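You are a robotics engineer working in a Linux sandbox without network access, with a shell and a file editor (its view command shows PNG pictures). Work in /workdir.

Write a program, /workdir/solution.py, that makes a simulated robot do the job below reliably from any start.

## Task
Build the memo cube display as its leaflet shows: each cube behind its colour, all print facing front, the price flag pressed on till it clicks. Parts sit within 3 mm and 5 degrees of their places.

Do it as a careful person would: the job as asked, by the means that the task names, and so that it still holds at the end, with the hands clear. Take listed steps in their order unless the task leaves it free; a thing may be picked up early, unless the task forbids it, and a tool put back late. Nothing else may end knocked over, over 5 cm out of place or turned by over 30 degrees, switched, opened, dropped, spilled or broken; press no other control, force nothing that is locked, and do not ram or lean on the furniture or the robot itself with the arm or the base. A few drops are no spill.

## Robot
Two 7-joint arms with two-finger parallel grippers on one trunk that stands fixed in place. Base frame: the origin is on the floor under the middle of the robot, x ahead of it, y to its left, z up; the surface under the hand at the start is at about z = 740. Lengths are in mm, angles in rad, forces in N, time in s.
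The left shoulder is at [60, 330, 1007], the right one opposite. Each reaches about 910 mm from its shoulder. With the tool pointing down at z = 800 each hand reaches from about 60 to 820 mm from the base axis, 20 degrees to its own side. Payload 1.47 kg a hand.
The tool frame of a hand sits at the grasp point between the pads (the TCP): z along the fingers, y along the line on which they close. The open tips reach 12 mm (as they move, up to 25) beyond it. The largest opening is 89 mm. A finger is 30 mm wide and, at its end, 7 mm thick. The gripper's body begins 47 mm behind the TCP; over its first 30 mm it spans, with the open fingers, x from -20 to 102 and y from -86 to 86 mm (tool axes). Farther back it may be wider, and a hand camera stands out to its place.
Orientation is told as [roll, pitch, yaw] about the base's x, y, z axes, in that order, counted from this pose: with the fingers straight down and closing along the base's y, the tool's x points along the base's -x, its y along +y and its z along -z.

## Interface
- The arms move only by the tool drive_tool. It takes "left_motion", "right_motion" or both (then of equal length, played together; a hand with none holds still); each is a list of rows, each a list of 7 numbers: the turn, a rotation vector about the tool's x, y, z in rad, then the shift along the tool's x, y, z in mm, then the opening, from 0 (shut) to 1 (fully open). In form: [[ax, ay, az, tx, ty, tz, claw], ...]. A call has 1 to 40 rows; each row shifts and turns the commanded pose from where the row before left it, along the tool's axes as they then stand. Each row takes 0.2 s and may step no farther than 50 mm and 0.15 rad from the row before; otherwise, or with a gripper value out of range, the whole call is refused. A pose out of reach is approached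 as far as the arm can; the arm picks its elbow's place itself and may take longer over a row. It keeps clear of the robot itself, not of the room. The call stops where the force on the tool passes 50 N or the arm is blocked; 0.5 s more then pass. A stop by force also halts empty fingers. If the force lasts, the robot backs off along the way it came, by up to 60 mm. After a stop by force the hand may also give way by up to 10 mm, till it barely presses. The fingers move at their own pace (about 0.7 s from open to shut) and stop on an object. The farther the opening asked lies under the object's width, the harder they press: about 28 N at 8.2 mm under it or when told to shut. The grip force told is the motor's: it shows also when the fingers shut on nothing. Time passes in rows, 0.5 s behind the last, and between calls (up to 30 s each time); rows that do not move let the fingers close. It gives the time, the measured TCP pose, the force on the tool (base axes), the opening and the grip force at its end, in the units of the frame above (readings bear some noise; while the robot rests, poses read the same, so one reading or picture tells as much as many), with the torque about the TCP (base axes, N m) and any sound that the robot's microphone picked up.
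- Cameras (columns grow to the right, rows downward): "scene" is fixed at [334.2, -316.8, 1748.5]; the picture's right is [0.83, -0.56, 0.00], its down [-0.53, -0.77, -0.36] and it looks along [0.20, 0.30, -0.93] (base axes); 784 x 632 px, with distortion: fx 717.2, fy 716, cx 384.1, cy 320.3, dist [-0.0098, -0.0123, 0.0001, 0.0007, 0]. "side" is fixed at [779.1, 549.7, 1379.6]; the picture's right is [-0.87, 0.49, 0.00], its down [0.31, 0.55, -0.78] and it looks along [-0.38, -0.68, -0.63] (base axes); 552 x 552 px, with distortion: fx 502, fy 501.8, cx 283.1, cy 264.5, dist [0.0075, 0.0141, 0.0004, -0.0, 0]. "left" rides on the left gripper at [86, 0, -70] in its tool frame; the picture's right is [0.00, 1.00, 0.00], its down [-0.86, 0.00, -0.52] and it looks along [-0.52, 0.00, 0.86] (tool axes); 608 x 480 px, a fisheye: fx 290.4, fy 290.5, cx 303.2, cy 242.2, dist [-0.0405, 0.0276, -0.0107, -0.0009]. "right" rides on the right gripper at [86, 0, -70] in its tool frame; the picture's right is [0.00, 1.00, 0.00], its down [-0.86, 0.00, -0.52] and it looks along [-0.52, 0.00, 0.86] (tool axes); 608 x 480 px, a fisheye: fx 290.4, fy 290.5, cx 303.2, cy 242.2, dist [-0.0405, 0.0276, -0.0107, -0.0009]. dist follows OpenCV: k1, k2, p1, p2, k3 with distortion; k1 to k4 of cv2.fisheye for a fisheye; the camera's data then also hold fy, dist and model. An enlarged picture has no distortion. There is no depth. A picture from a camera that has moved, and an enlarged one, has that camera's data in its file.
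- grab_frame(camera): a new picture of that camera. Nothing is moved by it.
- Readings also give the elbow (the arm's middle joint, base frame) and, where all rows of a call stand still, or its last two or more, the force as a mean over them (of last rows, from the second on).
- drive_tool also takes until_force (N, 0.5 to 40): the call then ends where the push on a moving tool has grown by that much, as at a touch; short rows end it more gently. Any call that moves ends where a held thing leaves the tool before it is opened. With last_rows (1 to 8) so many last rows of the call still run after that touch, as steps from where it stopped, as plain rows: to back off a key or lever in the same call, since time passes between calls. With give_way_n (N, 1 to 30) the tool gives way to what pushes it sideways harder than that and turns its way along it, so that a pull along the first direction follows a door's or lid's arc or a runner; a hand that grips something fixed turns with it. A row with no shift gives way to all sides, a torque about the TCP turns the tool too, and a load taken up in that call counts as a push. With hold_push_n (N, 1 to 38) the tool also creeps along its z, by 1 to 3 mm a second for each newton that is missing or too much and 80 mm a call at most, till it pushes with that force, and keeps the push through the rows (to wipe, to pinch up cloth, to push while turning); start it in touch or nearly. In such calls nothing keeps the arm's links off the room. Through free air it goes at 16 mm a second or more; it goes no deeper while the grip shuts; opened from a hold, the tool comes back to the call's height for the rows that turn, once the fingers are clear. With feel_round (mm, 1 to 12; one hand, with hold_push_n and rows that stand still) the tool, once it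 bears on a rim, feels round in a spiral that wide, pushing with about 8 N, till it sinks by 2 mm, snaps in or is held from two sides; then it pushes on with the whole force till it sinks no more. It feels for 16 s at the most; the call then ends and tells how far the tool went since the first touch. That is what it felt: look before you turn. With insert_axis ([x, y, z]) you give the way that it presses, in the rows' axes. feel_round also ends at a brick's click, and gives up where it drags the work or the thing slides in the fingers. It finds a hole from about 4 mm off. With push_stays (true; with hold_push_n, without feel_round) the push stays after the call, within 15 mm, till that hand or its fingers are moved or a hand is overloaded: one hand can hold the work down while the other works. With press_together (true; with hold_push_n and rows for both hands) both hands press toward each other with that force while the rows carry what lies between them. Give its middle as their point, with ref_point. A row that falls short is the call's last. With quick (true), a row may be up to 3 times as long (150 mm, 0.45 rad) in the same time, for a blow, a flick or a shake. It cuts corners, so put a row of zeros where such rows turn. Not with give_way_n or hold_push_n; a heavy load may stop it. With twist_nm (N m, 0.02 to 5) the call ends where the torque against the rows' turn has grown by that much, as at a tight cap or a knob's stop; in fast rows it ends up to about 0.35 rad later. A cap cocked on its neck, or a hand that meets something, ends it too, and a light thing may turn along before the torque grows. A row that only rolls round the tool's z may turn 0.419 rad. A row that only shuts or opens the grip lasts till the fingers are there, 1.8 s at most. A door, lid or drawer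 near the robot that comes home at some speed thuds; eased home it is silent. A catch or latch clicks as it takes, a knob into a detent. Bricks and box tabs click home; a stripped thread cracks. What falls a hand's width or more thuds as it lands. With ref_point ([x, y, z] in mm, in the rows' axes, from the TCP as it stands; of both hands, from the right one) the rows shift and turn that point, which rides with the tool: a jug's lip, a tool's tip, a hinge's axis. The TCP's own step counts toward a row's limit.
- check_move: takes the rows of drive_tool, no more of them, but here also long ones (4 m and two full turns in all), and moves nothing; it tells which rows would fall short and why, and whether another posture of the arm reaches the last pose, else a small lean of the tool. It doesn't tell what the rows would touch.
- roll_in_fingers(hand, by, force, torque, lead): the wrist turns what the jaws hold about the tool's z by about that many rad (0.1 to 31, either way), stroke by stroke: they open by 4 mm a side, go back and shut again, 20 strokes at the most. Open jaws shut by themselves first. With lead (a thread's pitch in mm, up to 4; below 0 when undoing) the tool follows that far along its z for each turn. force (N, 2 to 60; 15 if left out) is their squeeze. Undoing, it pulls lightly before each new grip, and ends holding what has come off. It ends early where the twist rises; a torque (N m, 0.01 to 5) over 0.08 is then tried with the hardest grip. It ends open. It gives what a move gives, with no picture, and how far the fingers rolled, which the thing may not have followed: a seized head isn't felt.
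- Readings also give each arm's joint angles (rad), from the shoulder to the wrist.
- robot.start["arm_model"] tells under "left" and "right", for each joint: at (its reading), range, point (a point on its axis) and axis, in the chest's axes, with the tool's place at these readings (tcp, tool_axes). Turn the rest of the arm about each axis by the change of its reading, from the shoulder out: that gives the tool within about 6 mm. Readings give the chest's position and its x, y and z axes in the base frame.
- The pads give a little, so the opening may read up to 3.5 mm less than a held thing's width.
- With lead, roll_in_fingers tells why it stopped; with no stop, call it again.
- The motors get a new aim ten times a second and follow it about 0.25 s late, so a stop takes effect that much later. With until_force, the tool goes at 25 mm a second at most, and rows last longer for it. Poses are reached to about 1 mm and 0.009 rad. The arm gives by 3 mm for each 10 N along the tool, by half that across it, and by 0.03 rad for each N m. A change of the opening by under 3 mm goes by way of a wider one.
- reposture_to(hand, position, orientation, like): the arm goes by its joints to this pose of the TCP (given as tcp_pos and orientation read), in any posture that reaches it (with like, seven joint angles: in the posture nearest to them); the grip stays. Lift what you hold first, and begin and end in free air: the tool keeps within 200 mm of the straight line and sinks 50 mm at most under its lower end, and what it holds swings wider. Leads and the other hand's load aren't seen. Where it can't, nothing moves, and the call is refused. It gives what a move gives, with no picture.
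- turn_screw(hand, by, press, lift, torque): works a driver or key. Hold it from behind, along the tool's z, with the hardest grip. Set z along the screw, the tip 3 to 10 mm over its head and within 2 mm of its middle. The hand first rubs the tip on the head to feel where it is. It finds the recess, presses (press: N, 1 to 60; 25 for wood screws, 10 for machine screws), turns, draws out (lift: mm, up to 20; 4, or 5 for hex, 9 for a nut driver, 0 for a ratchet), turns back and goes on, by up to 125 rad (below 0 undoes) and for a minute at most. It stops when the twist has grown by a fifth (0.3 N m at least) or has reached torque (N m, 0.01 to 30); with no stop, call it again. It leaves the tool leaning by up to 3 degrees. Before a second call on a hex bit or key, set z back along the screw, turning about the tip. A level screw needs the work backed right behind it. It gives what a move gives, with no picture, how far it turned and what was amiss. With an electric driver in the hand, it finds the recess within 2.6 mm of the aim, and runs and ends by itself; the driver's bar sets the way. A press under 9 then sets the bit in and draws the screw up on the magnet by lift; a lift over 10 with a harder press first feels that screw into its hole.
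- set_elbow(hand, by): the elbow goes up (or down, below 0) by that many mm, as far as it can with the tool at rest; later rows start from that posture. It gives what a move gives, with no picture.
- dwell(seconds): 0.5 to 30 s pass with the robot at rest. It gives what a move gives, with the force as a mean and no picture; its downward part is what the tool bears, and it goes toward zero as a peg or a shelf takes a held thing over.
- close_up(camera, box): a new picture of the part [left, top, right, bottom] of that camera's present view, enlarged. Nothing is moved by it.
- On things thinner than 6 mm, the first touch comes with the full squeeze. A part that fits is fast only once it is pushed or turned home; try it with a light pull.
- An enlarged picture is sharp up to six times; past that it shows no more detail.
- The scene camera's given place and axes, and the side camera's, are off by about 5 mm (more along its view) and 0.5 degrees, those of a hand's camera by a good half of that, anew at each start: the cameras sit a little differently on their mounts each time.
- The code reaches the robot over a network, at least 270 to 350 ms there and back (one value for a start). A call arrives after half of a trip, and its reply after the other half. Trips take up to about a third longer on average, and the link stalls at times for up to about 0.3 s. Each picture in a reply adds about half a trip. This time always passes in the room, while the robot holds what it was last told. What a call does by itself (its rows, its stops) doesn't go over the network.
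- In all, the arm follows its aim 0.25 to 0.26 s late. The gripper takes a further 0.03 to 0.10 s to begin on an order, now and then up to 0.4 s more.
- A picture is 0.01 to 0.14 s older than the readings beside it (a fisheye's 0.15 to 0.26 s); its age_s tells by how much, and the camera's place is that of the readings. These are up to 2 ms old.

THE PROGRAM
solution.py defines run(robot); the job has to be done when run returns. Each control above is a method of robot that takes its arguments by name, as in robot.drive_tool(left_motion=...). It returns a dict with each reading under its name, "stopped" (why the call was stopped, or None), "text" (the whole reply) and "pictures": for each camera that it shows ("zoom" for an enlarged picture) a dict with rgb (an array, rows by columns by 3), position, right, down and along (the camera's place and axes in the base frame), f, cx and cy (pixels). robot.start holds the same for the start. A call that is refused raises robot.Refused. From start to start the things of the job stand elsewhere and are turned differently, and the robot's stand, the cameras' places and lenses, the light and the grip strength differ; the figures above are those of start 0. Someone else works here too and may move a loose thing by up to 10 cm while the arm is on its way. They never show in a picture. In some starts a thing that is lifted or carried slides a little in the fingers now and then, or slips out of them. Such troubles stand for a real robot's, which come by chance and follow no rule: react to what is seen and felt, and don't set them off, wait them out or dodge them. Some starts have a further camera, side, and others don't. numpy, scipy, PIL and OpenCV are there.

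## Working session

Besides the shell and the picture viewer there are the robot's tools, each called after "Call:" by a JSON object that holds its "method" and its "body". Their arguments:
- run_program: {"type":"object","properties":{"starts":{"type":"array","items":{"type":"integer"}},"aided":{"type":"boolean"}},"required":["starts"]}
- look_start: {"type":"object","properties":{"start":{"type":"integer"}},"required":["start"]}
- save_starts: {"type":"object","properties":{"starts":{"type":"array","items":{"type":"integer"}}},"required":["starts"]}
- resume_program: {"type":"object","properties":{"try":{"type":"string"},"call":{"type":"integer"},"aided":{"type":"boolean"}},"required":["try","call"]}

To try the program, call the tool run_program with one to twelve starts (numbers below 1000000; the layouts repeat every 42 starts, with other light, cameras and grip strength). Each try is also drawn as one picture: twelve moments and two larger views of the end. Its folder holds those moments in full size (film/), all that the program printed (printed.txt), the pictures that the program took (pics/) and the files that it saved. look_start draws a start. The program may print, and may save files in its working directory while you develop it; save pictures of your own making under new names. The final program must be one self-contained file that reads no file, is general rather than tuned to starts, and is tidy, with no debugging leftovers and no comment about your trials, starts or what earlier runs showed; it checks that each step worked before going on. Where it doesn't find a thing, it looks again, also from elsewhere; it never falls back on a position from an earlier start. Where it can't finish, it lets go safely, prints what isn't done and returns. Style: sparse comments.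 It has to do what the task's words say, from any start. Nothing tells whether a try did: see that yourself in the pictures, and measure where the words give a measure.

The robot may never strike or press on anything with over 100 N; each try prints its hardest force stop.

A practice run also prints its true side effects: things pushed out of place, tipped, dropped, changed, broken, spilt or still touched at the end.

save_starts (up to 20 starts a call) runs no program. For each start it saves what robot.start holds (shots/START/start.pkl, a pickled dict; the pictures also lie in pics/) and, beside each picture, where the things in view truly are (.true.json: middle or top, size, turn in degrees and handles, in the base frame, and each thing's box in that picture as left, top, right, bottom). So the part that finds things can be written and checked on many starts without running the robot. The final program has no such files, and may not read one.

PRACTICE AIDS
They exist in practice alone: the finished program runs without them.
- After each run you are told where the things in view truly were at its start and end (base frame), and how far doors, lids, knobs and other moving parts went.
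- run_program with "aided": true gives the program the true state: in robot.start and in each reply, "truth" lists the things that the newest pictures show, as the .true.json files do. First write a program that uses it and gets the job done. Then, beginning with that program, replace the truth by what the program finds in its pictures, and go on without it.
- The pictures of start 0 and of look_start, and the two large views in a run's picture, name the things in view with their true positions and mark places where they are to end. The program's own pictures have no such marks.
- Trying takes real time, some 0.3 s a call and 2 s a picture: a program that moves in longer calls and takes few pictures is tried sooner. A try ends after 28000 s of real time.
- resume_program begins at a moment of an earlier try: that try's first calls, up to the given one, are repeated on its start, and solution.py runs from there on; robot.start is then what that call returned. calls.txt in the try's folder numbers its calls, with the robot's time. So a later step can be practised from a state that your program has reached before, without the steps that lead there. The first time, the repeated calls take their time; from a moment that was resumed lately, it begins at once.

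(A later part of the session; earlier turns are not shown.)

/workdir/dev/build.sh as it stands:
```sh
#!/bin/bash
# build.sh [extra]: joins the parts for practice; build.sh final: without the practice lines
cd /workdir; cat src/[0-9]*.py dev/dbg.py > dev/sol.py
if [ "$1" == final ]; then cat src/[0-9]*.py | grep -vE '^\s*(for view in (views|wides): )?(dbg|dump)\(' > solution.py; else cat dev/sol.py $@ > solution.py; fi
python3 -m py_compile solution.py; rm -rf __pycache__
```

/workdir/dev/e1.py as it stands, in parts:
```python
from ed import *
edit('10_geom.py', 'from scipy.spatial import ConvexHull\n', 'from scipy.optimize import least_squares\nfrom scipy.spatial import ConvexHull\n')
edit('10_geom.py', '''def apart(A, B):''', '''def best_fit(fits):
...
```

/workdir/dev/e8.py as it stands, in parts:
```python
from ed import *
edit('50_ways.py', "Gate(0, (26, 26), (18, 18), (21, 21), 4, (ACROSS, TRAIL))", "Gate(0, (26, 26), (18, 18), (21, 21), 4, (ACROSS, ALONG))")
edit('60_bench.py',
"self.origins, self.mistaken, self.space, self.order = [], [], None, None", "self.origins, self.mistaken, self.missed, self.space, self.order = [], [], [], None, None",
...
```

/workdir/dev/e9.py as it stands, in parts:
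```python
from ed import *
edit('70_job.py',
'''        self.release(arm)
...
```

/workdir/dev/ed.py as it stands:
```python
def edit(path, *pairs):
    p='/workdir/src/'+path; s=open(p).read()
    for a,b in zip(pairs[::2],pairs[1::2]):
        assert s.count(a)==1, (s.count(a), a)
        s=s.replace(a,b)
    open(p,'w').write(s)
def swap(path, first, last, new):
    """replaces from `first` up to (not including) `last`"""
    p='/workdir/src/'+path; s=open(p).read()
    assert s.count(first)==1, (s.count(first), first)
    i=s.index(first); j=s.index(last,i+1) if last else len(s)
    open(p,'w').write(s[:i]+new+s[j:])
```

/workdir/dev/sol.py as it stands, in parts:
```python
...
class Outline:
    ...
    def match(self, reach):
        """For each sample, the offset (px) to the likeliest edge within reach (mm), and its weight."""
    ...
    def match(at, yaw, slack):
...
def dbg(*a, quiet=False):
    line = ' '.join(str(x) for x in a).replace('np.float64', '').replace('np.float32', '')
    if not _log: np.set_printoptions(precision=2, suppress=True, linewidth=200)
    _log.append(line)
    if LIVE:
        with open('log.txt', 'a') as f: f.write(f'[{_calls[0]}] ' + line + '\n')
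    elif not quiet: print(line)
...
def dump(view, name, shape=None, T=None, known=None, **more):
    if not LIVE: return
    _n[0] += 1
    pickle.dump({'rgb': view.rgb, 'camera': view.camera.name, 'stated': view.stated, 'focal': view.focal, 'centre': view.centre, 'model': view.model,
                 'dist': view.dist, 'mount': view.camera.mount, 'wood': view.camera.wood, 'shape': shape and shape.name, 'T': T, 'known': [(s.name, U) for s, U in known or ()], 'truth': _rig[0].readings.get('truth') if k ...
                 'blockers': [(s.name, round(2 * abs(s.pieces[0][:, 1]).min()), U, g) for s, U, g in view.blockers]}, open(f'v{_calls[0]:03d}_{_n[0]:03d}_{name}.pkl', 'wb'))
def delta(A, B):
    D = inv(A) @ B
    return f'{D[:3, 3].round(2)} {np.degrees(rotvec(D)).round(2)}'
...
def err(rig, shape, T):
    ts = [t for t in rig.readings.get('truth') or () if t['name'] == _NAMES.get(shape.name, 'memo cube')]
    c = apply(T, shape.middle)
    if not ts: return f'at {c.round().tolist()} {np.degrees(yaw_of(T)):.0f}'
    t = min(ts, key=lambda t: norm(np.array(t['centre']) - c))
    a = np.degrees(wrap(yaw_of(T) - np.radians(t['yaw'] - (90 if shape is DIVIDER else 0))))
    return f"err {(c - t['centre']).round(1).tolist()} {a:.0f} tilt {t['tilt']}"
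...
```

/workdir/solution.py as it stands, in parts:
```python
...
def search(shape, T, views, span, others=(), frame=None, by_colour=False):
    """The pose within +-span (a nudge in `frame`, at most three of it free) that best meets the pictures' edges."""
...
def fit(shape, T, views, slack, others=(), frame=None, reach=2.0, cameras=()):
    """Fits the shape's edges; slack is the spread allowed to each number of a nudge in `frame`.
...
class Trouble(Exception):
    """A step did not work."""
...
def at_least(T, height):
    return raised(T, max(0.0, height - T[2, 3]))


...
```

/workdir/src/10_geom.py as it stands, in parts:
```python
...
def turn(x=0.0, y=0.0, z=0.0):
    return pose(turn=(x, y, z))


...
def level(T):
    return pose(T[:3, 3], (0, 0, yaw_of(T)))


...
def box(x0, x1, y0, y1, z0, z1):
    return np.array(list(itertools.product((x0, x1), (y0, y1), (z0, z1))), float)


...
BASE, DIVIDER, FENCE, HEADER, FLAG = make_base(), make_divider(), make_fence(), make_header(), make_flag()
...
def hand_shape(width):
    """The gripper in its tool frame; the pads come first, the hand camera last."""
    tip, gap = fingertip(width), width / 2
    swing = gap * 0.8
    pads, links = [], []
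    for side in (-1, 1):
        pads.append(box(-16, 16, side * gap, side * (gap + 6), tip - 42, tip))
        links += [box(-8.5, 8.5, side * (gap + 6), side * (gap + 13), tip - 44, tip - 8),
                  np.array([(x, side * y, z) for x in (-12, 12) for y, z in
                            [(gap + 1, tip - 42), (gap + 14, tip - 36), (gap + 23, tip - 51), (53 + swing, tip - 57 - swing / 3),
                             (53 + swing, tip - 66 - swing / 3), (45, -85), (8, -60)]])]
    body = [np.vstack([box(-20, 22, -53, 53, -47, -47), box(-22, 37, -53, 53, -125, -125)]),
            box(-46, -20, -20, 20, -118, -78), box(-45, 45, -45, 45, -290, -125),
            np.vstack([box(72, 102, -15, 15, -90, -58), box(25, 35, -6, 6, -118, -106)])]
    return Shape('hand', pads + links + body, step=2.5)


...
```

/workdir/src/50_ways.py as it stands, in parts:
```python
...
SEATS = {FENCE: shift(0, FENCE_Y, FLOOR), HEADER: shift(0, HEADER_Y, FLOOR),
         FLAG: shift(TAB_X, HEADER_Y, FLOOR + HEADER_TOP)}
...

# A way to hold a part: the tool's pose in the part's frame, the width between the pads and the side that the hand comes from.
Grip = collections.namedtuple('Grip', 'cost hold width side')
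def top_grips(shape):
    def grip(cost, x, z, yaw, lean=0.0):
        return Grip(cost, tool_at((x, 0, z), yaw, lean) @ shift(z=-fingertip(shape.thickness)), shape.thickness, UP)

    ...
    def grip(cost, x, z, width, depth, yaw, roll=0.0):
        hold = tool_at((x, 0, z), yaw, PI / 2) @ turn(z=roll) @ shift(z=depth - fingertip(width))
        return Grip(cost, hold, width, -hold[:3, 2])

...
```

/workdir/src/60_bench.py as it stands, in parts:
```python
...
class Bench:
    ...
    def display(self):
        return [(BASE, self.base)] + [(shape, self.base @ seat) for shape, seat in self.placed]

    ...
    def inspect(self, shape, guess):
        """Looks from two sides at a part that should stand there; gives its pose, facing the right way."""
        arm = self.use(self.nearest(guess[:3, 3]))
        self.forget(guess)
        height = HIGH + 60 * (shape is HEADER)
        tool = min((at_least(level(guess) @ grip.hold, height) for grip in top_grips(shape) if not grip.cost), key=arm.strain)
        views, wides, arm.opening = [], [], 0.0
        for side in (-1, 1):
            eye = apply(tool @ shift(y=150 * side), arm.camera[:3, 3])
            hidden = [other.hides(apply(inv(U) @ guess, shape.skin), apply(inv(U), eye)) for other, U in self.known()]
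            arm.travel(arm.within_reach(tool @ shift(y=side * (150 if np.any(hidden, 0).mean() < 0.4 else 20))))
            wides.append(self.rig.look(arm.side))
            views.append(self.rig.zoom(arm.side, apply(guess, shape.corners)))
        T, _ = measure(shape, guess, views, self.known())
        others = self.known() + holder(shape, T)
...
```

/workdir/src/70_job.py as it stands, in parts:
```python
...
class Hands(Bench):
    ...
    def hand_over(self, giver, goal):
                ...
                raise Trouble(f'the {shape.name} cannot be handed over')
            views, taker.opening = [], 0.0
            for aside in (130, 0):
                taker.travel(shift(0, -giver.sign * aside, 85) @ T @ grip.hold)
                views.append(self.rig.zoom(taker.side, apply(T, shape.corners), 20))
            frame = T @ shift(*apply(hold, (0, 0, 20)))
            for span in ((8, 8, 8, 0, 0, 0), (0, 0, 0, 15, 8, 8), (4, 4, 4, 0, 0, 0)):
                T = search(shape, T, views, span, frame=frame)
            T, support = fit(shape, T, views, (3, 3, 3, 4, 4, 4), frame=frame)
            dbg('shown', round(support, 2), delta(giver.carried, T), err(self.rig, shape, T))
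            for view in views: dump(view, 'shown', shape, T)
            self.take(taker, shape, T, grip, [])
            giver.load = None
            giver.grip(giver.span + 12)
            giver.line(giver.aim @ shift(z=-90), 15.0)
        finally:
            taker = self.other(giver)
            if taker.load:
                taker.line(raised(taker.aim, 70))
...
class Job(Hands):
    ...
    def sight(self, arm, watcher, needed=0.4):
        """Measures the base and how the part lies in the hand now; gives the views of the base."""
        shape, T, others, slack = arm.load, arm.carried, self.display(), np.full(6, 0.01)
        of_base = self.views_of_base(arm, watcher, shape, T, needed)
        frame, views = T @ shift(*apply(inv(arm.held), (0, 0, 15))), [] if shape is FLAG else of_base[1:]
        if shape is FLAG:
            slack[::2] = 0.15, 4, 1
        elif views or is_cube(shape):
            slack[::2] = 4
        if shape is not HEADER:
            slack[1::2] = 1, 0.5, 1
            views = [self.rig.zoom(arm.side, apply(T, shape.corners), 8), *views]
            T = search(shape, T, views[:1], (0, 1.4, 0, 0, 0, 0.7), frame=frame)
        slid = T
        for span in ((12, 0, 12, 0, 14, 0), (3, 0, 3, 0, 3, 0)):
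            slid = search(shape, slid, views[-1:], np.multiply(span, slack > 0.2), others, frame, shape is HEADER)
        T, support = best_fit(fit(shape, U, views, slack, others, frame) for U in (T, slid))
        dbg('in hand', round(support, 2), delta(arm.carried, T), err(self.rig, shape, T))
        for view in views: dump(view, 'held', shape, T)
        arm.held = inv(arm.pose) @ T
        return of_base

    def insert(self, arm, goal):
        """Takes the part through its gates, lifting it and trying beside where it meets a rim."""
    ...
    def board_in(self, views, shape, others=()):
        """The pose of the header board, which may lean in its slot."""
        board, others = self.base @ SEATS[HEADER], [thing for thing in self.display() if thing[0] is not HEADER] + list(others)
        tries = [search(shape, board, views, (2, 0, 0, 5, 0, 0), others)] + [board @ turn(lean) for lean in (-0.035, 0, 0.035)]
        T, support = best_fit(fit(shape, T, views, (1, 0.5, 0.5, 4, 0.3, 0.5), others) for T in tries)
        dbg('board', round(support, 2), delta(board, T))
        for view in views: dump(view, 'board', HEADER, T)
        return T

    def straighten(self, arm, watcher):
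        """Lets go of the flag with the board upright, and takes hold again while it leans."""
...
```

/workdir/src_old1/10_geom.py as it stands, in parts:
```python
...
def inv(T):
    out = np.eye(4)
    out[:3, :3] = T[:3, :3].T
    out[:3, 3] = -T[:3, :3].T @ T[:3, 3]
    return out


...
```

```bash
cd /workdir && python3 - <<'E'
import glob,re,collections,numpy as np
S=collections.defaultdict(list)
for f in glob.glob('runs/02[0-4]_*/log.txt'):
    cur=''
    for l in open(f):
        m=re.match(r'\[(\d+)\] ==== (.*) \d+',l)
        if m: cur=m[2].split()[-1]
        m=re.match(r'\[(\d+)\] (in hand|board|shown|placed|check) ([\d.]+) (.*)',l)
        if m: S[m[2],cur].append((float(m[3]),f[5:-8],m[1],m[4]))
for k,v in sorted(S.items()):
    s=np.array([x[0] for x in v])
    print(k,len(s),np.percentile(s,[0,1,5,25,50,95]).round(2))
for k in [('in hand',c) for c in ('cube','divider','fence','header','flag')]+[('board','flag')]:
    for x in sorted(S[k])[:3]: print(k,x)
E
```

```text
('board', 'flag') 84 [0.22 0.22 0.24 0.31 0.82 0.93]
('check', 'cube') 300 [0.09 0.13 0.8  0.86 0.94 1.  ]
('check', 'divider') 312 [0.   0.07 0.83 0.94 0.97 1.  ]
('check', 'fence') 128 [0.53 0.57 0.68 0.81 0.9  0.99]
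('check', 'flag') 133 [0.   0.11 0.42 0.95 0.98 1.  ]
('check', 'header') 134 [0.62 0.65 0.72 0.85 0.92 1.  ]
('in hand', 'cube') 108 [0.83 0.86 0.88 0.94 0.98 1.  ]
('in hand', 'divider') 140 [0.58 0.63 0.69 0.78 0.82 0.91]
('in hand', 'fence') 79 [0.33 0.44 0.52 0.63 0.72 0.86]
('in hand', 'flag') 55 [0.93 0.93 0.94 0.99 1.   1.  ]
('in hand', 'header') 34 [0.52 0.55 0.62 0.69 0.76 0.92]
('placed', 'cube') 107 [0.7  0.72 0.79 0.86 0.91 0.98]
('placed', 'divider') 111 [0.69 0.7  0.76 0.82 0.85 0.93]
('placed', 'fence') 34 [0.59 0.6  0.63 0.74 0.8  0.92]
('placed', 'flag') 11 [0.68 0.69 0.71 0.75 0.78 0.86]
('placed', 'header') 34 [0.66 0.66 0.68 0.77 0.79 0.92]
('shown', 'divider') 11 [0.89 0.9  0.92 0.96 0.97 0.98]
('shown', 'fence') 8 [0.7  0.7  0.71 0.74 0.82 0.91]
('shown', 'flag') 6 [0.73 0.73 0.74 0.8  0.96 0.99]
('shown', 'header') 12 [0.84 0.84 0.86 0.92 0.94 0.97]
('in hand', 'cube') (0.83, '020_start8', '220', '[ 0.36  0.24 -0.22] [-0.    0.04 -0.21] err [0.4, -1.0, -0.2] -0 tilt 0')
('in hand', 'cube') (0.86, '024_start82', '366', '[ 0.59 -0.38  0.59] [-0.15  0.25 -0.32] err [1.0, 0.2, -0.3] 0 tilt 0')
('in hand', 'cube') (0.86, '024_start82', '397', '[-0.4   0.04  0.04] [ 0.12  0.1  -0.03] err [0.7, -0.0, -0.0] -0 tilt 0')
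('in hand', 'divider') (0.58, '024_start85', '64', '[-0.1  -0.26  0.01] [-0.03  0.27  0.14] err [0.4, -0.4, 0.8] 0 tilt 0')
('in hand', 'divider') (0.62, '020_start24', '68', '[-0.35 -0.27 -0.2 ] [-0.04  0.05 -0.35] err [0.2, 0.9, 0.7] -0 tilt 0')
('in hand', 'divider') (0.64, '024_start79', '191', '[ 0.09  0.64 -0.07] [ 0.09 -0.08  0.14] err [0.3, -0.8, 0.1] 0 tilt 0')
('in hand', 'fence') (0.33, '022_start33', '262', '[  1.81   0.87 -23.34] [-0.05 -8.12 -0.42] err [-0.6, -0.1, 10.6] -0 tilt 16')
('in hand', 'fence') (0.47, '022_start30', '301', '[-0.06  0.37  0.43] [ 0.03  0.02 -0.04] err [0.8, -0.6, 0.8] 0 tilt 2')
('in hand', 'fence') (0.5, '024_start78', '195', '[-0.83  0.24  5.23] [ 0.05  2.47 -0.02] err [0.4, -0.3, 1.4] -0 tilt 2')
('in hand', 'header') (0.52, '024_start80', '401', '[-0.57  0.   -1.11] [ 0.   -0.13 -0.  ] err [0.3, -0.1, -1.0] 0 tilt 0')
('in hand', 'header') (0.62, '020_start26', '358', '[-0.49  0.    0.17] [ 0.    0.03 -0.  ] err [0.6, 0.3, 0.1] -0 tilt 0')
('in hand', 'header') (0.62, '020_start8', '393', '[-0.14  0.    1.1 ] [0.  0.1 0. ] err [0.4, 0.8, 0.6] -1 tilt 0')
('in hand', 'flag') (0.93, '022_start35', '757', '[ 0.13  0.45 -0.68] [-0.02 -0.14  0.05] err [0.0, -0.0, -0.8] 0 tilt 1')
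('in hand', 'flag') (0.93, '022_start35', '769', '[ 0.12 -0.41  0.88] [ 0.06 -0.11  0.07] err [0.7, -0.1, -1.3] 0 tilt 1')
('in hand', 'flag') (0.93, '022_start35', '780', '[0.14 0.16 0.3 ] [-0.02 -0.08 -0.32] err [0.3, -0.1, -0.8] -0 tilt 1')
('board', 'flag') (0.22, '022_start0', '1233', '[-0.08  0.38 -0.01] [ 1.29  0.   -0.03]')
('board', 'flag') (0.22, '022_start0', '1305', '[-0.14 -0.08 -0.02] [ 0.32 -0.   -0.04]')
('board', 'flag') (0.24, '022_start0', '1145', '[-0.38 -0.34  0.47] [-0.07 -0.02 -0.02]')
```

```bash
cd /workdir && grep -h "\] board " runs/020_*/log.txt runs/024_*/log.txt | awk '{print $3}' | sort -n | tr '\n' ' '; echo; grep -h "\] base " runs/020_*/log.txt runs/024_*/log.txt | awk '{print $4}' | sort -n | head -20 | tr '\n' ' '; echo; grep -h "\] lean " runs/020_*/log.txt runs/024_*/log.txt | awk '{print $3}' | tr '\n' ' '; cat runs/024_start53/printed.txt | head -20
```

```text
0.68 0.7 0.71 0.72 0.74 0.75 0.76 0.76 0.76 0.79 0.79 0.8 0.8 0.81 0.81 0.81 0.81 0.82 0.82 0.83 0.83 0.83 0.84 0.84 0.84 0.85 0.85 0.85 0.85 0.85 0.86 0.86 0.87 0.87 0.87 0.88 0.89 0.89 0.89 0.89 0.89 0.9 0.9 0.91 0.92 0.93 0.94 0.95 0.95 0.95 
0.59 0.59 0.6 0.62 0.62 0.63 0.64 0.64 0.67 0.67 0.67 0.69 0.69 0.7 0.7 0.7 0.71 0.71 0.72 0.72 
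-0.3 -0.7 -0.6 -0.1 0.1 -0.1 0.1 0.3 -0.1 0.0 1.4 -2.2 -0.2 0.5 -0.3 -0.3 0.1 -0.1 0.2 0.3 0.0 -0.2 0.2 0.2 the left hand met something
calls 446 cpu 40 {'drive_tool': (273, 689), 'set_elbow': (21, 42), 'grab_frame': (37, 129), 'close_up': (113, 345), 'reposture_to': (2, 13)}
```

```bash
cd /workdir/dev && python3 - <<'E'
from ed import *
edit('70_job.py',
"""            T, support = fit(shape, T, views, (3, 3, 3, 4, 4, 4), frame=frame)
            dbg('shown', round(support, 2), delta(giver.carried, T), err(self.rig, shape, T))
""",
"""            T, _ = fit(shape, T, views, (3, 3, 3, 4, 4, 4), frame=frame)
            dbg('shown', round(_, 2), delta(giver.carried, T), err(self.rig, shape, T))
""",
"""        for view in views: dump(view, 'held', shape, T)
        arm.held = inv(arm.pose) @ T
""",
"""        for view in views: dump(view, 'held', shape, T)
        if support < 0.36:
            raise Trouble(f'the {shape.name} is not seen in the hand')
        arm.held = inv(arm.pose) @ T
""",
"""        board, others = self.base @ SEATS[HEADER], [thing for thing in self.display() if thing[0] is not HEADER] + list(others)
        tries = [search(shape, board, views, (2, 0, 0, 5, 0, 0), others)] + [board @ turn(lean) for lean in (-0.035, 0, 0.035)]
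""",
"""        board = self.base @ SEATS[HEADER]
        others = [*(thing for thing in self.display() if thing[0] is not HEADER), *others]
        tries = [search(shape, board, views, (2, 0, 0, 5, 0, 0), others)]
        tries += [board @ turn(lean) for lean in (-0.035, 0, 0.035)]
""",
"""        for view in views: dump(view, 'board', HEADER, T)
""",
"""        for view in views: dump(view, 'board', HEADER, T)
        if support < 0.36:
            raise Trouble('the header board is not seen in its slot')
""")
edit('60_bench.py',
"""        tool = min((at_least(level(guess) @ grip.hold, height) for grip in top_grips(shape) if not grip.cost), key=arm.strain)
""",
"""        tools = [at_least(level(guess) @ grip.hold, height) for grip in top_grips(shape) if not grip.cost]
        tool = min(tools, key=arm.strain)
""")
edit('50_ways.py',
"# A way to hold a part: the tool's pose in the part's frame, the width between the pads and the side that the hand comes from.",
"# A way to hold a part: the tool's pose in its frame, the width between the pads and the side that the hand comes from.")
edit('10_geom.py',
"""        links += [box(-8.5, 8.5, side * (gap + 6), side * (gap + 13), tip - 44, tip - 8),
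                  np.array([(x, side * y, z) for x in (-12, 12) for y, z in
                            [(gap + 1, tip - 42), (gap + 14, tip - 36), (gap + 23, tip - 51), (53 + swing, tip - 57 - swing / 3),
                             (53 + swing, tip - 66 - swing / 3), (45, -85), (8, -60)]])]
""",
"""        links += [box(-8.5, 8.5, side * (gap + 6), side * (gap + 13), tip - 44, tip - 8),
                  np.array([(x, side * y, z) for x in (-12, 12) for y, z in knuckle])]
""",
"""    pads, links = [], []
""",
"""    knuckle = [(gap + 1, tip - 42), (gap + 14, tip - 36), (gap + 23, tip - 51), (53 + swing, tip - 57 - swing / 3),
               (53 + swing, tip - 66 - swing / 3), (45, -85), (8, -60)]
    pads, links = [], []
""")
E
cd .. && dev/build.sh final && awk 'length>122' solution.py; python3 -c "import solution" && rm -rf __pycache__
```

```text
        slope = sum(sample(image, at + step + t * self.along[:, None]) - sample(image, at - step + t * self.along[:, None])
PECKS = [(0, 0), (0.8, 0), (-0.8, 0), (0, 0.8), (0, -0.8), (1.6, 0), (-1.6, 0), (0.8, 1), (-0.8, -1), (-0.8, 1), (0.8, -1)]
        return [grip(abs(x) / 10, x, 12, 24, 1.5, yaw, roll) for x in (*BAYS, -110, 110) for yaw in faces for roll in faces]
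                    cost += self.crowding(raised(tools[1], 20 * (shape is FENCE)), grip.width + 8, self.display()[1:], False)
                count = int(np.subtract(gate.before, gate.after).max() / (2 if gate.before[0] > 15 > gate.after[1] else 1))
```

Call:
{"method": "run_program", "body": {"starts": [112,113,114,115,116,117,118,119,120,121,122,123], "aided": false}}

```text
start 112: the program ran to its end; ended at 789 s after 427 calls; force stops 0; side effects: none; picture: runs/025_start112/film.png
truly, at the start (base frame, mm): display base middle [478.0, -38.0, 757.0], turned 102.0 degrees; divider middle [677.0, 9.0, 762.0], turned -101.0 degrees; divider middle [669.0, -30.0, 762.0], turned -101.0 degrees; divider middle [661.0, -69.0, 762.0], turned -101.0 degrees; front fence middle [681.0, -205.0, 758.0], turned 141.0 degrees; header board middle [653.0, -241.0, 808.0], turned 141.0 degrees; memo cube middle [712.0, 197.0, 765.0], turned 28.0 degrees; memo cube middle [670.0, 97.0, 765.0], turned -72.0 degrees; memo cube middle [604.0, 238.0, 765.0], turned -57.0 degrees; memo cube middle [439.0, 150.0, 765.0], turned -72.0 degrees; price flag middle [524.0, -207.0, 772.0], turned -75.0 degrees; marker cap middle [505.0, 320.0, 756.0], turned -90.0 degrees; nib holder middle [575.0, 320.0, 766.0], turned -90.0 degrees; marker cap middle [505.0, 380.0, 756.0], turned -90.0 degrees; ink cartridge middle [665.0, 335.0, 803.0], turned -90.0 degrees; nib holder middle [575.0, 380.0, 766.0], turned -90.0 degrees
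truly, at the end (base frame, mm): display base middle [478.0, -38.0, 757.0], turned 102.0 degrees; divider middle [501.0, -91.0, 764.0], turned 102.0 degrees; divider middle [489.0, -36.0, 764.0], turned 102.0 degrees; divider middle [478.0, 19.0, 764.0], turned 102.0 degrees; front fence middle [515.0, -31.0, 763.0], turned 102.0 degrees; header board middle [436.0, -47.0, 813.0], turned 102.0 degrees; memo cube middle [506.0, -118.0, 776.0], turned 102.0 degrees; memo cube middle [495.0, -64.0, 776.0], turned 102.0 degrees; memo cube middle [482.0, -9.0, 776.0], turned 101.0 degrees; memo cube middle [471.0, 46.0, 776.0], turned 102.0 degrees; price flag middle [423.0, 16.0, 898.0], turned 102.0 degrees; marker cap middle [505.0, 440.0, 756.0], turned -90.0 degrees; marker cap middle [505.0, 380.0, 756.0], turned -90.0 degrees; marker block middle [540.0, 600.0, 757.0], turned -90.0 degrees; nib holder middle [575.0, 440.0, 766.0], turned -90.0 degrees; marker cap middle [505.0, 320.0, 756.0], turned -90.0 degrees
the blue cube has moved

start 113: the program ran to its end; ended at 883 s after 475 calls; force stops 0; side effects: none; picture: runs/025_start113/film.png
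truly, at the start (base frame, mm): display base middle [608.0, 5.0, 757.0], turned -89.0 degrees; divider middle [746.0, -39.0, 762.0], turned -103.0 degrees; divider middle [737.0, -78.0, 762.0], turned -103.0 degrees; divider middle [728.0, -117.0, 762.0], turned -103.0 degrees; front fence middle [616.0, -285.0, 758.0], turned -168.0 degrees; header board middle [626.0, -330.0, 808.0], turned -168.0 degrees; memo cube middle [734.0, 231.0, 765.0], turned -99.0 degrees; memo cube middle [720.0, 151.0, 765.0], turned -100.0 degrees; memo cube middle [630.0, 295.0, 765.0], turned -16.0 degrees; memo cube middle [478.0, 131.0, 765.0], turned -68.0 degrees; price flag middle [497.0, -144.0, 772.0], turned -69.0 degrees; board holder middle [621.0, -309.0, 749.0], turned -168.0 degrees; marker cap middle [555.0, 490.0, 756.0], turned -90.0 degrees; marker block middle [590.0, 650.0, 757.0], turned -90.0 degrees; divider holder middle [737.0, -78.0, 748.0], turned -103.0 degrees; marker cap middle [555.0, 430.0, 756.0], turned -90.0 degrees
truly, at the end (base frame, mm): display base middle [608.0, 5.0, 757.0], turned -89.0 degrees; divider middle [598.0, -50.0, 764.0], turned -89.0 degrees; divider middle [596.0, 61.0, 764.0], turned -89.0 degrees; divider middle [597.0, 5.0, 764.0], turned -89.0 degrees; front fence middle [570.0, 5.0, 763.0], turned -89.0 degrees; header board middle [650.0, 7.0, 813.0], turned -89.0 degrees; memo cube middle [597.0, 89.0, 776.0], turned -89.0 degrees; memo cube middle [598.0, 34.0, 776.0], turned -89.0 degrees; memo cube middle [600.0, -23.0, 776.0], turned -89.0 degrees; memo cube middle [600.0, -77.0, 776.0], turned -89.0 degrees; price flag middle [652.0, -58.0, 898.0], turned -89.0 degrees; marker cap middle [555.0, 490.0, 756.0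], turned -90.0 degrees; marker cap middle [555.0, 430.0, 756.0], turned -90.0 degrees; marker cap middle [555.0, 370.0, 756.0], turned -90.0 degrees
the divider slipped out of the fingers

start 114: the program ran to its end; ended at 740 s after 412 calls; force stops 0; side effects: none; picture: runs/025_start114/film.png
truly, at the start (base frame, mm): display base middle [528.0, -72.0, 757.0], turned -168.0 degrees; divider middle [711.0, -36.0, 762.0], turned -82.0 degrees; divider middle [716.0, -76.0, 762.0], turned -82.0 degrees; divider middle [722.0, -116.0, 762.0], turned -82.0 degrees; front fence middle [564.0, -301.0, 758.0], turned 158.0 degrees; header board middle [547.0, -343.0, 808.0], turned 158.0 degrees; memo cube middle [726.0, 215.0, 765.0], turned 72.0 degrees; memo cube middle [675.0, 58.0, 765.0], turned -95.0 degrees; memo cube middle [448.0, 152.0, 765.0], turned -54.0 degrees; memo cube middle [608.0, 139.0, 765.0], turned -91.0 degrees; price flag middle [641.0, -226.0, 772.0], turned -2.0 degrees; board holder middle [555.0, -323.0, 749.0], turned 158.0 degrees; divider holder middle [716.0, -76.0, 748.0], turned -82.0 degrees; marker cap middle [555.0, 320.0, 756.0], turned -90.0 degrees; nib holder middle [625.0, 320.0, 766.0], turned -90.0 degrees; marker cap middle [555.0, 380.0, 756.0], turned -90.0 degrees
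truly, at the end (base frame, mm): display base middle [528.0, -72.0, 757.0], turned -168.0 degrees; divider middle [525.0, -60.0, 764.0], turned -167.0 degrees; divider middle [580.0, -49.0, 764.0], turned -168.0 degrees; divider middle [471.0, -72.0, 764.0], turned -168.0 degrees; front fence middle [519.0, -34.0, 763.0], turned -168.0 degrees; header board middle [537.0, -114.0, 813.0], turned -168.0 degrees; memo cube middle [608.0, -44.0, 776.0], turned -168.0 degrees; memo cube middle [554.0, -56.0, 776.0], turned -168.0 degrees; memo cube middle [498.0, -68.0, 776.0], turned -168.0 degrees; memo cube middle [444.0, -80.0, 776.0], turned -168.0 degrees; price flag middle [474.0, -129.0, 898.0], turned -168.0 degrees; marker cap middle [555.0, 440.0, 756.0], turned -90.0 degrees; marker cap middle [555.0, 380.0, 756.0], turned -90.0 degrees; marker block middle [590.0, 600.0, 757.0], turned -90.0 degrees

start 115: the program ran to its end; ended at 914 s after 496 calls; force stops 0; side effects: none; picture: runs/025_start115/film.png
truly, at the start (base frame, mm): display base middle [439.0, -34.0, 757.0], turned 11.0 degrees; divider middle [648.0, 23.0, 762.0], turned -72.0 degrees; divider middle [660.0, -15.0, 762.0], turned -72.0 degrees; divider middle [673.0, -53.0, 762.0], turned -72.0 degrees; front fence middle [783.0, -252.0, 758.0], turned 171.0 degrees; header board middle [776.0, -297.0, 808.0], turned 171.0 degrees; memo cube middle [712.0, 239.0, 765.0], turned -65.0 degrees; memo cube middle [695.0, 110.0, 765.0], turned -71.0 degrees; memo cube middle [472.0, 130.0, 765.0], turned -106.0 degrees; memo cube middle [564.0, 117.0, 765.0], turned 8.0 degrees; price flag middle [615.0, -256.0, 772.0], turned 140.0 degrees; marker cap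 middle [555.0, 320.0, 756.0], turned -90.0 degrees; marker cap middle [555.0, 380.0, 756.0], turned -90.0 degrees; nib holder middle [625.0, 320.0, 766.0], turned -90.0 degrees; nib holder middle [625.0, 380.0, 766.0], turned -90.0 degrees; marker cap middle [555.0, 440.0, 756.0], turned -90.0 degrees
truly, at the end (base frame, mm): display base middle [439.0, -34.0, 757.0], turned 11.0 degrees; divider middle [442.0, -45.0, 764.0], turned 11.0 degrees; divider middle [387.0, -56.0, 764.0], turned 11.0 degrees; divider middle [496.0, -35.0, 764.0], turned 11.0 degrees; front fence middle [447.0, -71.0, 763.0], turned 11.0 degrees; header board middle [431.0, 7.0, 813.0], turned 11.0 degrees; memo cube middle [359.0, -60.0, 776.0], turned 10.0 degrees; memo cube middle [413.0, -50.0, 776.0], turned 11.0 degrees; memo cube middle [468.0, -39.0, 776.0], turned 10.0 degrees; memo cube middle [524.0, -29.0, 776.0], turned 11.0 degrees; price flag middle [495.0, 18.0, 898.0], turned 11.0 degrees; marker cap middle [555.0, 440.0, 756.0], turned -90.0 degrees; marker cap middle [555.0, 380.0, 756.0], turned -90.0 degrees; marker block middle [590.0, 600.0, 757.0], turned -90.0 degrees
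the divider did not go in
the divider did not go in
the blue cube has moved

start 116: the program ran to its end; ended at 837 s after 472 calls; force stops 0; side effects: none; picture: runs/025_start116/film.png
truly, at the start (base frame, mm): display base middle [410.0, -41.0, 757.0], turned -165.0 degrees; divider middle [640.0, 68.0, 762.0], turned -116.0 degrees; divider middle [623.0, 31.0, 762.0], turned -116.0 degrees; divider middle [606.0, -5.0, 762.0], turned -116.0 degrees; front fence middle [576.0, -323.0, 758.0], turned -180.0 degrees; header board middle [576.0, -369.0, 808.0], turned -180.0 degrees; memo cube middle [611.0, 260.0, 765.0], turned -98.0 degrees; memo cube middle [696.0, 167.0, 765.0], turned -19.0 degrees; memo cube middle [381.0, 117.0, 765.0], turned -49.0 degrees; memo cube middle [542.0, 170.0, 765.0], turned -30.0 degrees; price flag middle [575.0, -181.0, 772.0], turned -69.0 degrees; marker cap middle [505.0, 320.0, 756.0], turned -90.0 degrees; divider holder middle [622.0, 32.0, 748.0], turned -116.0 degrees; nib holder middle [575.0, 320.0, 766.0], turned -90.0 degrees; board holder middle [576.0, -347.0, 749.0], turned -180.0 degrees; ink cartridge middle [665.0, 335.0, 803.0], turned -90.0 degrees
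truly, at the end (base frame, mm): display base middle [410.0, -40.0, 757.0], turned -165.0 degrees; divider middle [407.0, -29.0, 764.0], turned -165.0 degrees; divider middle [353.0, -43.0, 764.0], turned -165.0 degrees; divider middle [461.0, -14.0, 764.0], turned -165.0 degrees; front fence middle [400.0, -3.0, 763.0], turned -165.0 degrees; header board middle [421.0, -80.0, 813.0], turned -165.0 degrees; memo cube middle [487.0, -7.0, 776.0], turned -165.0 degrees; memo cube middle [435.0, -22.0, 776.0], turned -165.0 degrees; memo cube middle [381.0, -38.0, 776.0], turned -165.0 degrees; memo cube middle [326.0, -52.0, 776.0], turned -165.0 degrees; price flag middle [358.0, -97.0, 898.0], turned -165.0 degrees; marker cap middle [505.0, 440.0, 756.0], turned -90.0 degrees; marker cap middle [505.0, 380.0, 756.0], turned -90.0 degrees; marker block middle [540.0, 600.0, 757.0], turned -90.0 degrees; nib holder middle [575.0, 440.0, 766.0], turned -90.0 degrees; marker cap middle [505.0, 320.0, 756.0], turned -90.0 degrees
the right hand met something
the fence rests on a wall
the fence rests on a wall
the base is not where it was

start 117: the program ran to its end; ended at 838 s after 442 calls; force stops 0; side effects: none; picture: runs/025_start117/film.png
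truly, at the start (base frame, mm): display base middle [439.0, -104.0, 757.0], turned 11.0 degrees; divider middle [670.0, -17.0, 762.0], turned -75.0 degrees; divider middle [680.0, -56.0, 762.0], turned -75.0 degrees; divider middle [690.0, -95.0, 762.0], turned -75.0 degrees; front fence middle [705.0, -296.0, 758.0], turned -155.0 degrees; header board middle [725.0, -337.0, 808.0], turned -155.0 degrees; memo cube middle [662.0, 253.0, 765.0], turned -78.0 degrees; memo cube middle [542.0, 57.0, 765.0], turned -96.0 degrees; memo cube middle [618.0, 154.0, 765.0], turned -99.0 degrees; memo cube middle [426.0, 43.0, 765.0], turned -89.0 degrees; price flag middle [633.0, -167.0, 772.0], turned -57.0 degrees; marker cap middle [505.0, 320.0, 756.0], turned -90.0 degrees; nib holder middle [575.0, 320.0, 766.0], turned -90.0 degrees; marker cap middle [505.0, 380.0, 756.0], turned -90.0 degrees; ink cartridge middle [665.0, 335.0, 803.0], turned -90.0 degrees; nib holder middle [575.0, 380.0, 766.0], turned -90.0 degrees
truly, at the end (base frame, mm): display base middle [439.0, -104.0, 757.0], turned 11.0 degrees; divider middle [496.0, -105.0, 764.0], turned 11.0 degrees; divider middle [386.0, -125.0, 764.0], turned 11.0 degrees; divider middle [441.0, -115.0, 764.0], turned 11.0 degrees; front fence middle [447.0, -141.0, 763.0], turned 11.0 degrees; header board middle [431.0, -62.0, 813.0], turned 11.0 degrees; memo cube middle [359.0, -129.0, 776.0], turned 10.0 degrees; memo cube middle [413.0, -120.0, 776.0], turned 11.0 degrees; memo cube middle [467.0, -109.0, 776.0], turned 11.0 degrees; memo cube middle [523.0, -98.0, 776.0], turned 11.0 degrees; price flag middle [495.0, -50.0, 898.0], turned 11.0 degrees; marker cap middle [505.0, 440.0, 756.0],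 turned -90.0 degrees; marker cap middle [505.0, 380.0, 756.0], turned -90.0 degrees; marker block middle [540.0, 600.0, 757.0], turned -90.0 degrees; nib holder middle [575.0, 440.0, 766.0], turned -90.0 degrees; marker cap middle [505.0, 320.0, 756.0], turned -90.0 degrees
the pink cube has moved

start 118: the program ran to its end; ended at 738 s after 402 calls; force stops 0; side effects: none; picture: runs/025_start118/film.png
truly, at the start (base frame, mm): display base middle [510.0, -24.0, 757.0], turned 174.0 degrees; divider middle [724.0, -76.0, 762.0], turned -110.0 degrees; divider middle [710.0, -113.0, 762.0], turned -110.0 degrees; divider middle [697.0, -151.0, 762.0], turned -110.0 degrees; front fence middle [550.0, -339.0, 758.0], turned -172.0 degrees; header board middle [557.0, -384.0, 808.0], turned -172.0 degrees; memo cube middle [753.0, 235.0, 765.0], turned -89.0 degrees; memo cube middle [737.0, 58.0, 765.0], turned -5.0 degrees; memo cube middle [599.0, 256.0, 765.0], turned -48.0 degrees; memo cube middle [456.0, 112.0, 765.0], turned -67.0 degrees; price flag middle [606.0, -160.0, 772.0], turned 92.0 degrees; board holder middle [554.0, -362.0, 749.0], turned -172.0 degrees; divider holder middle [710.0, -113.0, 748.0], turned -110.0 degrees; marker cap middle [555.0, 320.0, 756.0], turned -90.0 degrees; display leaflet middle [910.0, -95.0, 873.0], turned -99.0 degrees; marker cap middle [555.0, 380.0, 756.0], turned -90.0 degrees
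truly, at the end (base frame, mm): display base middle [510.0, -24.0, 757.0], turned 174.0 degrees; divider middle [566.0, -18.0, 764.0], turned 174.0 degrees; divider middle [456.0, -7.0, 764.0], turned 174.0 degrees; divider middle [511.0, -12.0, 764.0], turned 174.0 degrees; front fence middle [513.0, 14.0, 763.0], turned 174.0 degrees; header board middle [506.0, -66.0, 813.0], turned 174.0 degrees; memo cube middle [594.0, -22.0, 776.0], turned 174.0 degrees; memo cube middle [539.0, -16.0, 776.0], turned 175.0 degrees; memo cube middle [483.0, -11.0, 776.0], turned 175.0 degrees; memo cube middle [428.0, -6.0, 776.0], turned 174.0 degrees; price flag middle [441.0, -60.0, 898.0], turned 174.0 degrees; marker cap middle [555.0, 440.0, 756.0], turned -90.0 degrees; marker cap middle [555.0, 380.0, 756.0], turned -90.0 degrees; marker block middle [590.0, 600.0, 757.0], turned -90.0 degrees; board holder middle [554.0, -362.0, 749.0], turned -172.0 degrees

start 119: the program ran to its end; ended at 914 s after 472 calls; force stops 0; side effects: none; picture: runs/025_start119/film.png
truly, at the start (base frame, mm): display base middle [487.0, -20.0, 757.0], turned -5.0 degrees; divider middle [637.0, -124.0, 762.0], turned -94.0 degrees; divider middle [635.0, -164.0, 762.0], turned -94.0 degrees; divider middle [632.0, -204.0, 762.0], turned -94.0 degrees; front fence middle [558.0, -312.0, 758.0], turned 159.0 degrees; header board middle [542.0, -354.0, 808.0], turned 159.0 degrees; memo cube middle [644.0, 234.0, 765.0], turned -71.0 degrees; memo cube middle [667.0, 128.0, 765.0], turned -37.0 degrees; memo cube middle [425.0, 130.0, 765.0], turned -75.0 degrees; memo cube middle [529.0, 121.0, 765.0], turned -59.0 degrees; price flag middle [418.0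, -169.0, 772.0], turned -95.0 degrees; board holder middle [549.0, -334.0, 749.0], turned 159.0 degrees; divider holder middle [634.0, -164.0, 748.0], turned -94.0 degrees; marker cap middle [505.0, 320.0, 756.0], turned -90.0 degrees; nib holder middle [575.0, 320.0, 766.0], turned -90.0 degrees; marker cap middle [505.0, 380.0, 756.0], turned -90.0 degrees
truly, at the end (base frame, mm): display base middle [487.0, -20.0, 757.0], turned -5.0 degrees; divider middle [485.0, -31.0, 764.0], turned -5.0 degrees; divider middle [430.0, -26.0, 764.0], turned -6.0 degrees; divider middle [541.0, -37.0, 764.0], turned -6.0 degrees; front fence middle [483.0, -57.0, 763.0], turned -5.0 degrees; header board middle [491.0, 22.0, 813.0], turned -6.0 degrees; memo cube middle [403.0, -22.0, 776.0], turned -6.0 degrees; memo cube middle [458.0, -27.0, 776.0], turned -5.0 degrees; memo cube middle [512.0, -32.0, 776.0], turned -5.0 degrees; memo cube middle [569.0, -37.0, 776.0], turned -5.0 degrees; price flag middle [555.0, 16.0, 898.0], turned -5.0 degrees; marker cap middle [505.0, 440.0, 756.0], turned -90.0 degrees; marker cap middle [505.0, 380.0, 756.0], turned -90.0 degrees; marker block middle [540.0, 600.0, 757.0], turned -90.0 degrees; nib holder middle [575.0, 440.0, 766.0], turned -90.0 degrees; marker cap middle [505.0, 320.0, 756.0], turned -90.0 degrees
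the blue cube slipped out of the fingers
the green cube slipped out of the fingers

start 120: the program ran to its end; ended at 732 s after 423 calls; force stops 0; side effects: none; picture: runs/025_start120/film.png
truly, at the start (base frame, mm): display base middle [453.0, 44.0, 757.0], turned -51.0 degrees; divider middle [733.0, 87.0, 762.0], turned -114.0 degrees; divider middle [716.0, 50.0, 762.0], turned -114.0 degrees; divider middle [700.0, 14.0, 762.0], turned -114.0 degrees; front fence middle [595.0, -230.0, 758.0], turned -164.0 degrees; header board middle [607.0, -274.0, 808.0], turned -164.0 degrees; memo cube middle [736.0, 300.0, 765.0], turned -126.0 degrees; memo cube middle [640.0, 174.0, 765.0], turned -141.0 degrees; memo cube middle [464.0, 237.0, 765.0], turned -51.0 degrees; memo cube middle [633.0, 267.0, 765.0], turned -84.0 degrees; price flag middle [642.0, -83.0, 772.0], turned -133.0 degrees; marker cap middle [555.0, 420.0, 756.0], turned -90.0 degrees; nib holder middle [625.0, 420.0, 766.0], turned -90.0 degrees; marker cap middle [555.0, 480.0, 756.0], turned -90.0 degrees; ink cartridge middle [715.0, 435.0, 803.0], turned -90.0 degrees; nib holder middle [625.0, 480.0, 766.0], turned -90.0 degrees
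truly, at the end (base frame, mm): display base middle [453.0, 44.0, 757.0], turned -51.0 degrees; divider middle [479.0, -6.0, 764.0], turned -51.0 degrees; divider middle [409.0, 80.0, 764.0], turned -51.0 degrees; divider middle [444.0, 37.0, 764.0], turned -51.0 degrees; front fence middle [424.0, 20.0, 763.0], turned -51.0 degrees; header board middle [486.0, 72.0, 813.0], turned -51.0 degrees; memo cube middle [392.0, 102.0, 776.0], turned -51.0 degrees; memo cube middle [427.0, 59.0, 776.0], turned -51.0 degrees; memo cube middle [463.0, 16.0, 776.0], turned -51.0 degrees; memo cube middle [497.0, -28.0, 776.0], turned -51.0 degrees; price flag middle [527.0, 21.0, 898.0], turned -51.0 degrees; marker cap middle [555.0, 540.0, 756.0], turned -90.0 degrees; marker cap middle [555.0, 480.0, 756.0], turned -90.0 degrees; marker cap middle [555.0, 420.0, 756.0], turned -90.0 degrees

start 121: the program ran to its end; ended at 799 s after 445 calls; force stops 0; side effects: none; picture: runs/025_start121/film.png
truly, at the start (base frame, mm): display base middle [488.0, -96.0, 757.0], turned -74.0 degrees; divider middle [647.0, -3.0, 762.0], turned -66.0 degrees; divider middle [664.0, -39.0, 762.0], turned -66.0 degrees; divider middle [680.0, -75.0, 762.0], turned -66.0 degrees; front fence middle [712.0, -282.0, 758.0], turned 175.0 degrees; header board middle [708.0, -327.0, 808.0], turned 175.0 degrees; memo cube middle [728.0, 88.0, 765.0], turned -99.0 degrees; memo cube middle [648.0, 77.0, 765.0], turned -109.0 degrees; memo cube middle [486.0, 191.0, 765.0], turned -92.0 degrees; memo cube middle [457.0, 94.0, 765.0], turned 38.0 degrees; price flag middle [685.0, -156.0, 772.0], turned -104.0 degrees; marker cap middle [555.0, 270.0, 756.0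], turned -90.0 degrees; nib holder middle [625.0, 270.0, 766.0], turned -90.0 degrees; marker cap middle [555.0, 330.0, 756.0], turned -90.0 degrees; nib holder middle [625.0, 330.0, 766.0], turned -90.0 degrees; ink cartridge middle [715.0, 285.0, 803.0], turned -90.0 degrees
truly, at the end (base frame, mm): display base middle [488.0, -96.0, 757.0], turned -74.0 degrees; divider middle [477.0, -99.0, 764.0], turned -74.0 degrees; divider middle [493.0, -153.0, 764.0], turned -74.0 degrees; divider middle [461.0, -45.0, 764.0], turned -74.0 degrees; front fence middle [452.0, -107.0, 763.0], turned -74.0 degrees; header board middle [529.0, -84.0, 813.0], turned -74.0 degrees; memo cube middle [455.0, -18.0, 776.0], turned -74.0 degrees; memo cube middle [470.0, -71.0, 776.0], turned -74.0 degrees; memo cube middle [486.0, -125.0, 776.0], turned -74.0 degrees; memo cube middle [502.0, -179.0, 776.0], turned -74.0 degrees; price flag middle [547.0, -147.0, 898.0], turned -74.0 degrees; marker cap middle [555.0, 390.0, 756.0], turned -90.0 degrees; marker block middle [590.0, 550.0, 757.0], turned -90.0 degrees; marker cap middle [555.0, 330.0, 756.0], turned -90.0 degrees

start 122: the program ran to its end; ended at 806 s after 426 calls; force stops 0; side effects: none; picture: runs/025_start122/film.png
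truly, at the start (base frame, mm): display base middle [552.0, -165.0, 757.0], turned 86.0 degrees; divider middle [669.0, -157.0, 762.0], turned -84.0 degrees; divider middle [673.0, -197.0, 762.0], turned -84.0 degrees; divider middle [678.0, -237.0, 762.0], turned -84.0 degrees; front fence middle [549.0, -422.0, 758.0], turned -151.0 degrees; header board middle [571.0, -461.0, 808.0], turned -151.0 degrees; memo cube middle [784.0, 74.0, 765.0], turned -116.0 degrees; memo cube middle [666.0, -1.0, 765.0], turned -61.0 degrees; memo cube middle [462.0, 52.0, 765.0], turned -148.0 degrees; memo cube middle [540.0, 28.0, 765.0], turned -91.0 degrees; price flag middle [436.0, -226.0, 772.0], turned 136.0 degrees; board holder middle [560.0, -443.0, 749.0], turned -151.0 degrees; marker cap middle [555.0, 220.0, 756.0], turned -90.0 degrees; marker cap middle [555.0, 280.0, 756.0], turned -90.0 degrees; nib holder middle [625.0, 220.0, 766.0], turned -90.0 degrees; divider holder middle [673.0, -197.0, 748.0], turned -84.0 degrees
truly, at the end (base frame, mm): display base middle [552.0, -165.0, 757.0], turned 86.0 degrees; divider middle [560.0, -221.0, 764.0], turned 86.0 degrees; divider middle [568.0, -110.0, 764.0], turned 86.0 degrees; divider middle [564.0, -166.0, 764.0], turned 86.0 degrees; front fence middle [590.0, -167.0, 763.0], turned 86.0 degrees; header board middle [510.0, -161.0, 813.0], turned 86.0 degrees; memo cube middle [557.0, -249.0, 776.0], turned 86.0 degrees; memo cube middle [560.0, -193.0, 776.0], turned 86.0 degrees; memo cube middle [564.0, -139.0, 776.0], turned 86.0 degrees; memo cube middle [569.0, -83.0, 776.0], turned 86.0 degrees; price flag middle [514.0, -96.0, 898.0], turned 86.0 degrees; board holder middle [560.0, -442.0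, 749.0], turned -150.0 degrees; marker block middle [590.0, 500.0, 757.0], turned -90.0 degrees; marker cap middle [555.0, 340.0, 756.0], turned -90.0 degrees; brown mailer right front ear middle [83.0, 712.0, 741.0], turned to -0.0 degrees (shut 90.0, open 0.0)
truly, parts that move: brown mailer right front ear turns from 90 (shut) to 0 (open) degrees: -0 at the start, -0 to -0 on the way, -0 at the end

start 123: the program ran to its end; ended at 800 s after 446 calls; force stops 0; side effects: none; picture: runs/025_start123/film.png
truly, at the start (base frame, mm): display base middle [435.0, -45.0, 757.0], turned -75.0 degrees; divider middle [688.0, 35.0, 762.0], turned -84.0 degrees; divider middle [692.0, -4.0, 762.0], turned -84.0 degrees; divider middle [696.0, -44.0, 762.0], turned -84.0 degrees; front fence middle [581.0, -291.0, 758.0], turned -175.0 degrees; header board middle [584.0, -337.0, 808.0], turned -175.0 degrees; memo cube middle [684.0, 305.0, 765.0], turned 109.0 degrees; memo cube middle [599.0, 94.0, 765.0], turned -16.0 degrees; memo cube middle [427.0, 240.0, 765.0], turned 152.0 degrees; memo cube middle [565.0, 229.0, 765.0], turned -104.0 degrees; price flag middle [618.0, -63.0, 772.0], turned 69.0 degrees; marker cap middle [555.0, 370.0, 756.0], turned -90.0 degrees; nib holder middle [625.0, 370.0, 766.0], turned -90.0 degrees; marker cap middle [555.0, 430.0, 756.0], turned -90.0 degrees; divider holder middle [692.0, -4.0, 748.0], turned -84.0 degrees; nib holder middle [625.0, 430.0, 766.0], turned -90.0 degrees
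truly, at the end (base frame, mm): display base middle [435.0, -45.0, 757.0], turned -75.0 degrees; divider middle [424.0, -48.0, 764.0], turned -75.0 degrees; divider middle [410.0, 6.0, 764.0], turned -75.0 degrees; divider middle [438.0, -102.0, 764.0], turned -75.0 degrees; front fence middle [398.0, -55.0, 763.0], turned -75.0 degrees; header board middle [476.0, -34.0, 813.0], turned -75.0 degrees; memo cube middle [404.0, 33.0, 776.0], turned -75.0 degrees; memo cube middle [418.0, -21.0, 776.0], turned -75.0 degrees; memo cube middle [432.0, -75.0, 776.0], turned -75.0 degrees; memo cube middle [447.0, -129.0, 776.0], turned -75.0 degrees; price flag middle [493.0, -97.0, 898.0], turned -75.0 degrees; marker cap middle [555.0, 490.0, 756.0], turned -90.0 degrees; marker cap middle [555.0, 430.0, 756.0], turned -90.0 degrees; marker cap middle [555.0, 370.0, 756.0], turned -90.0 degrees
the flag slipped out of the fingers
```

```bash
cd /workdir && cp solution.py out/final_025.py && ls runs/025_start112 runs/025_start112/film && ls runs/025_start112/pics | tail -5 && grep -c . runs/025_start112/calls.txt && tail -12 runs/025_start112/calls.txt | cut -c1-250; grep -i "snap" runs/025_*/calls.txt | cut -c1-200 | head -20
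```

```text
runs/025_start112:
calls.txt
film
film.png
pics
printed.txt
solution.py

runs/025_start112/film:
00_0s.png
01_33s.png
02_76s.png
03_111s.png
04_161s.png
05_221s.png
06_327s.png
07_439s.png
08_512s.png
09_579s.png
10_700s.png
11_789s.png
454_zoom.png
467_zoom.json
467_zoom.png
468_zoom.json
468_zoom.png
427
416 768.4 s drive_tool
417 769.5 s drive_tool
418 770.6 s drive_tool
419 771.6 s drive_tool
420 772.9 s drive_tool
421 774.5 s drive_tool
422 774.8 s close_up
423 775.4 s close_up
424 777.1 s drive_tool
425 778.1 s drive_tool
426 783.1 s drive_tool
427 789.1 s drive_tool
```

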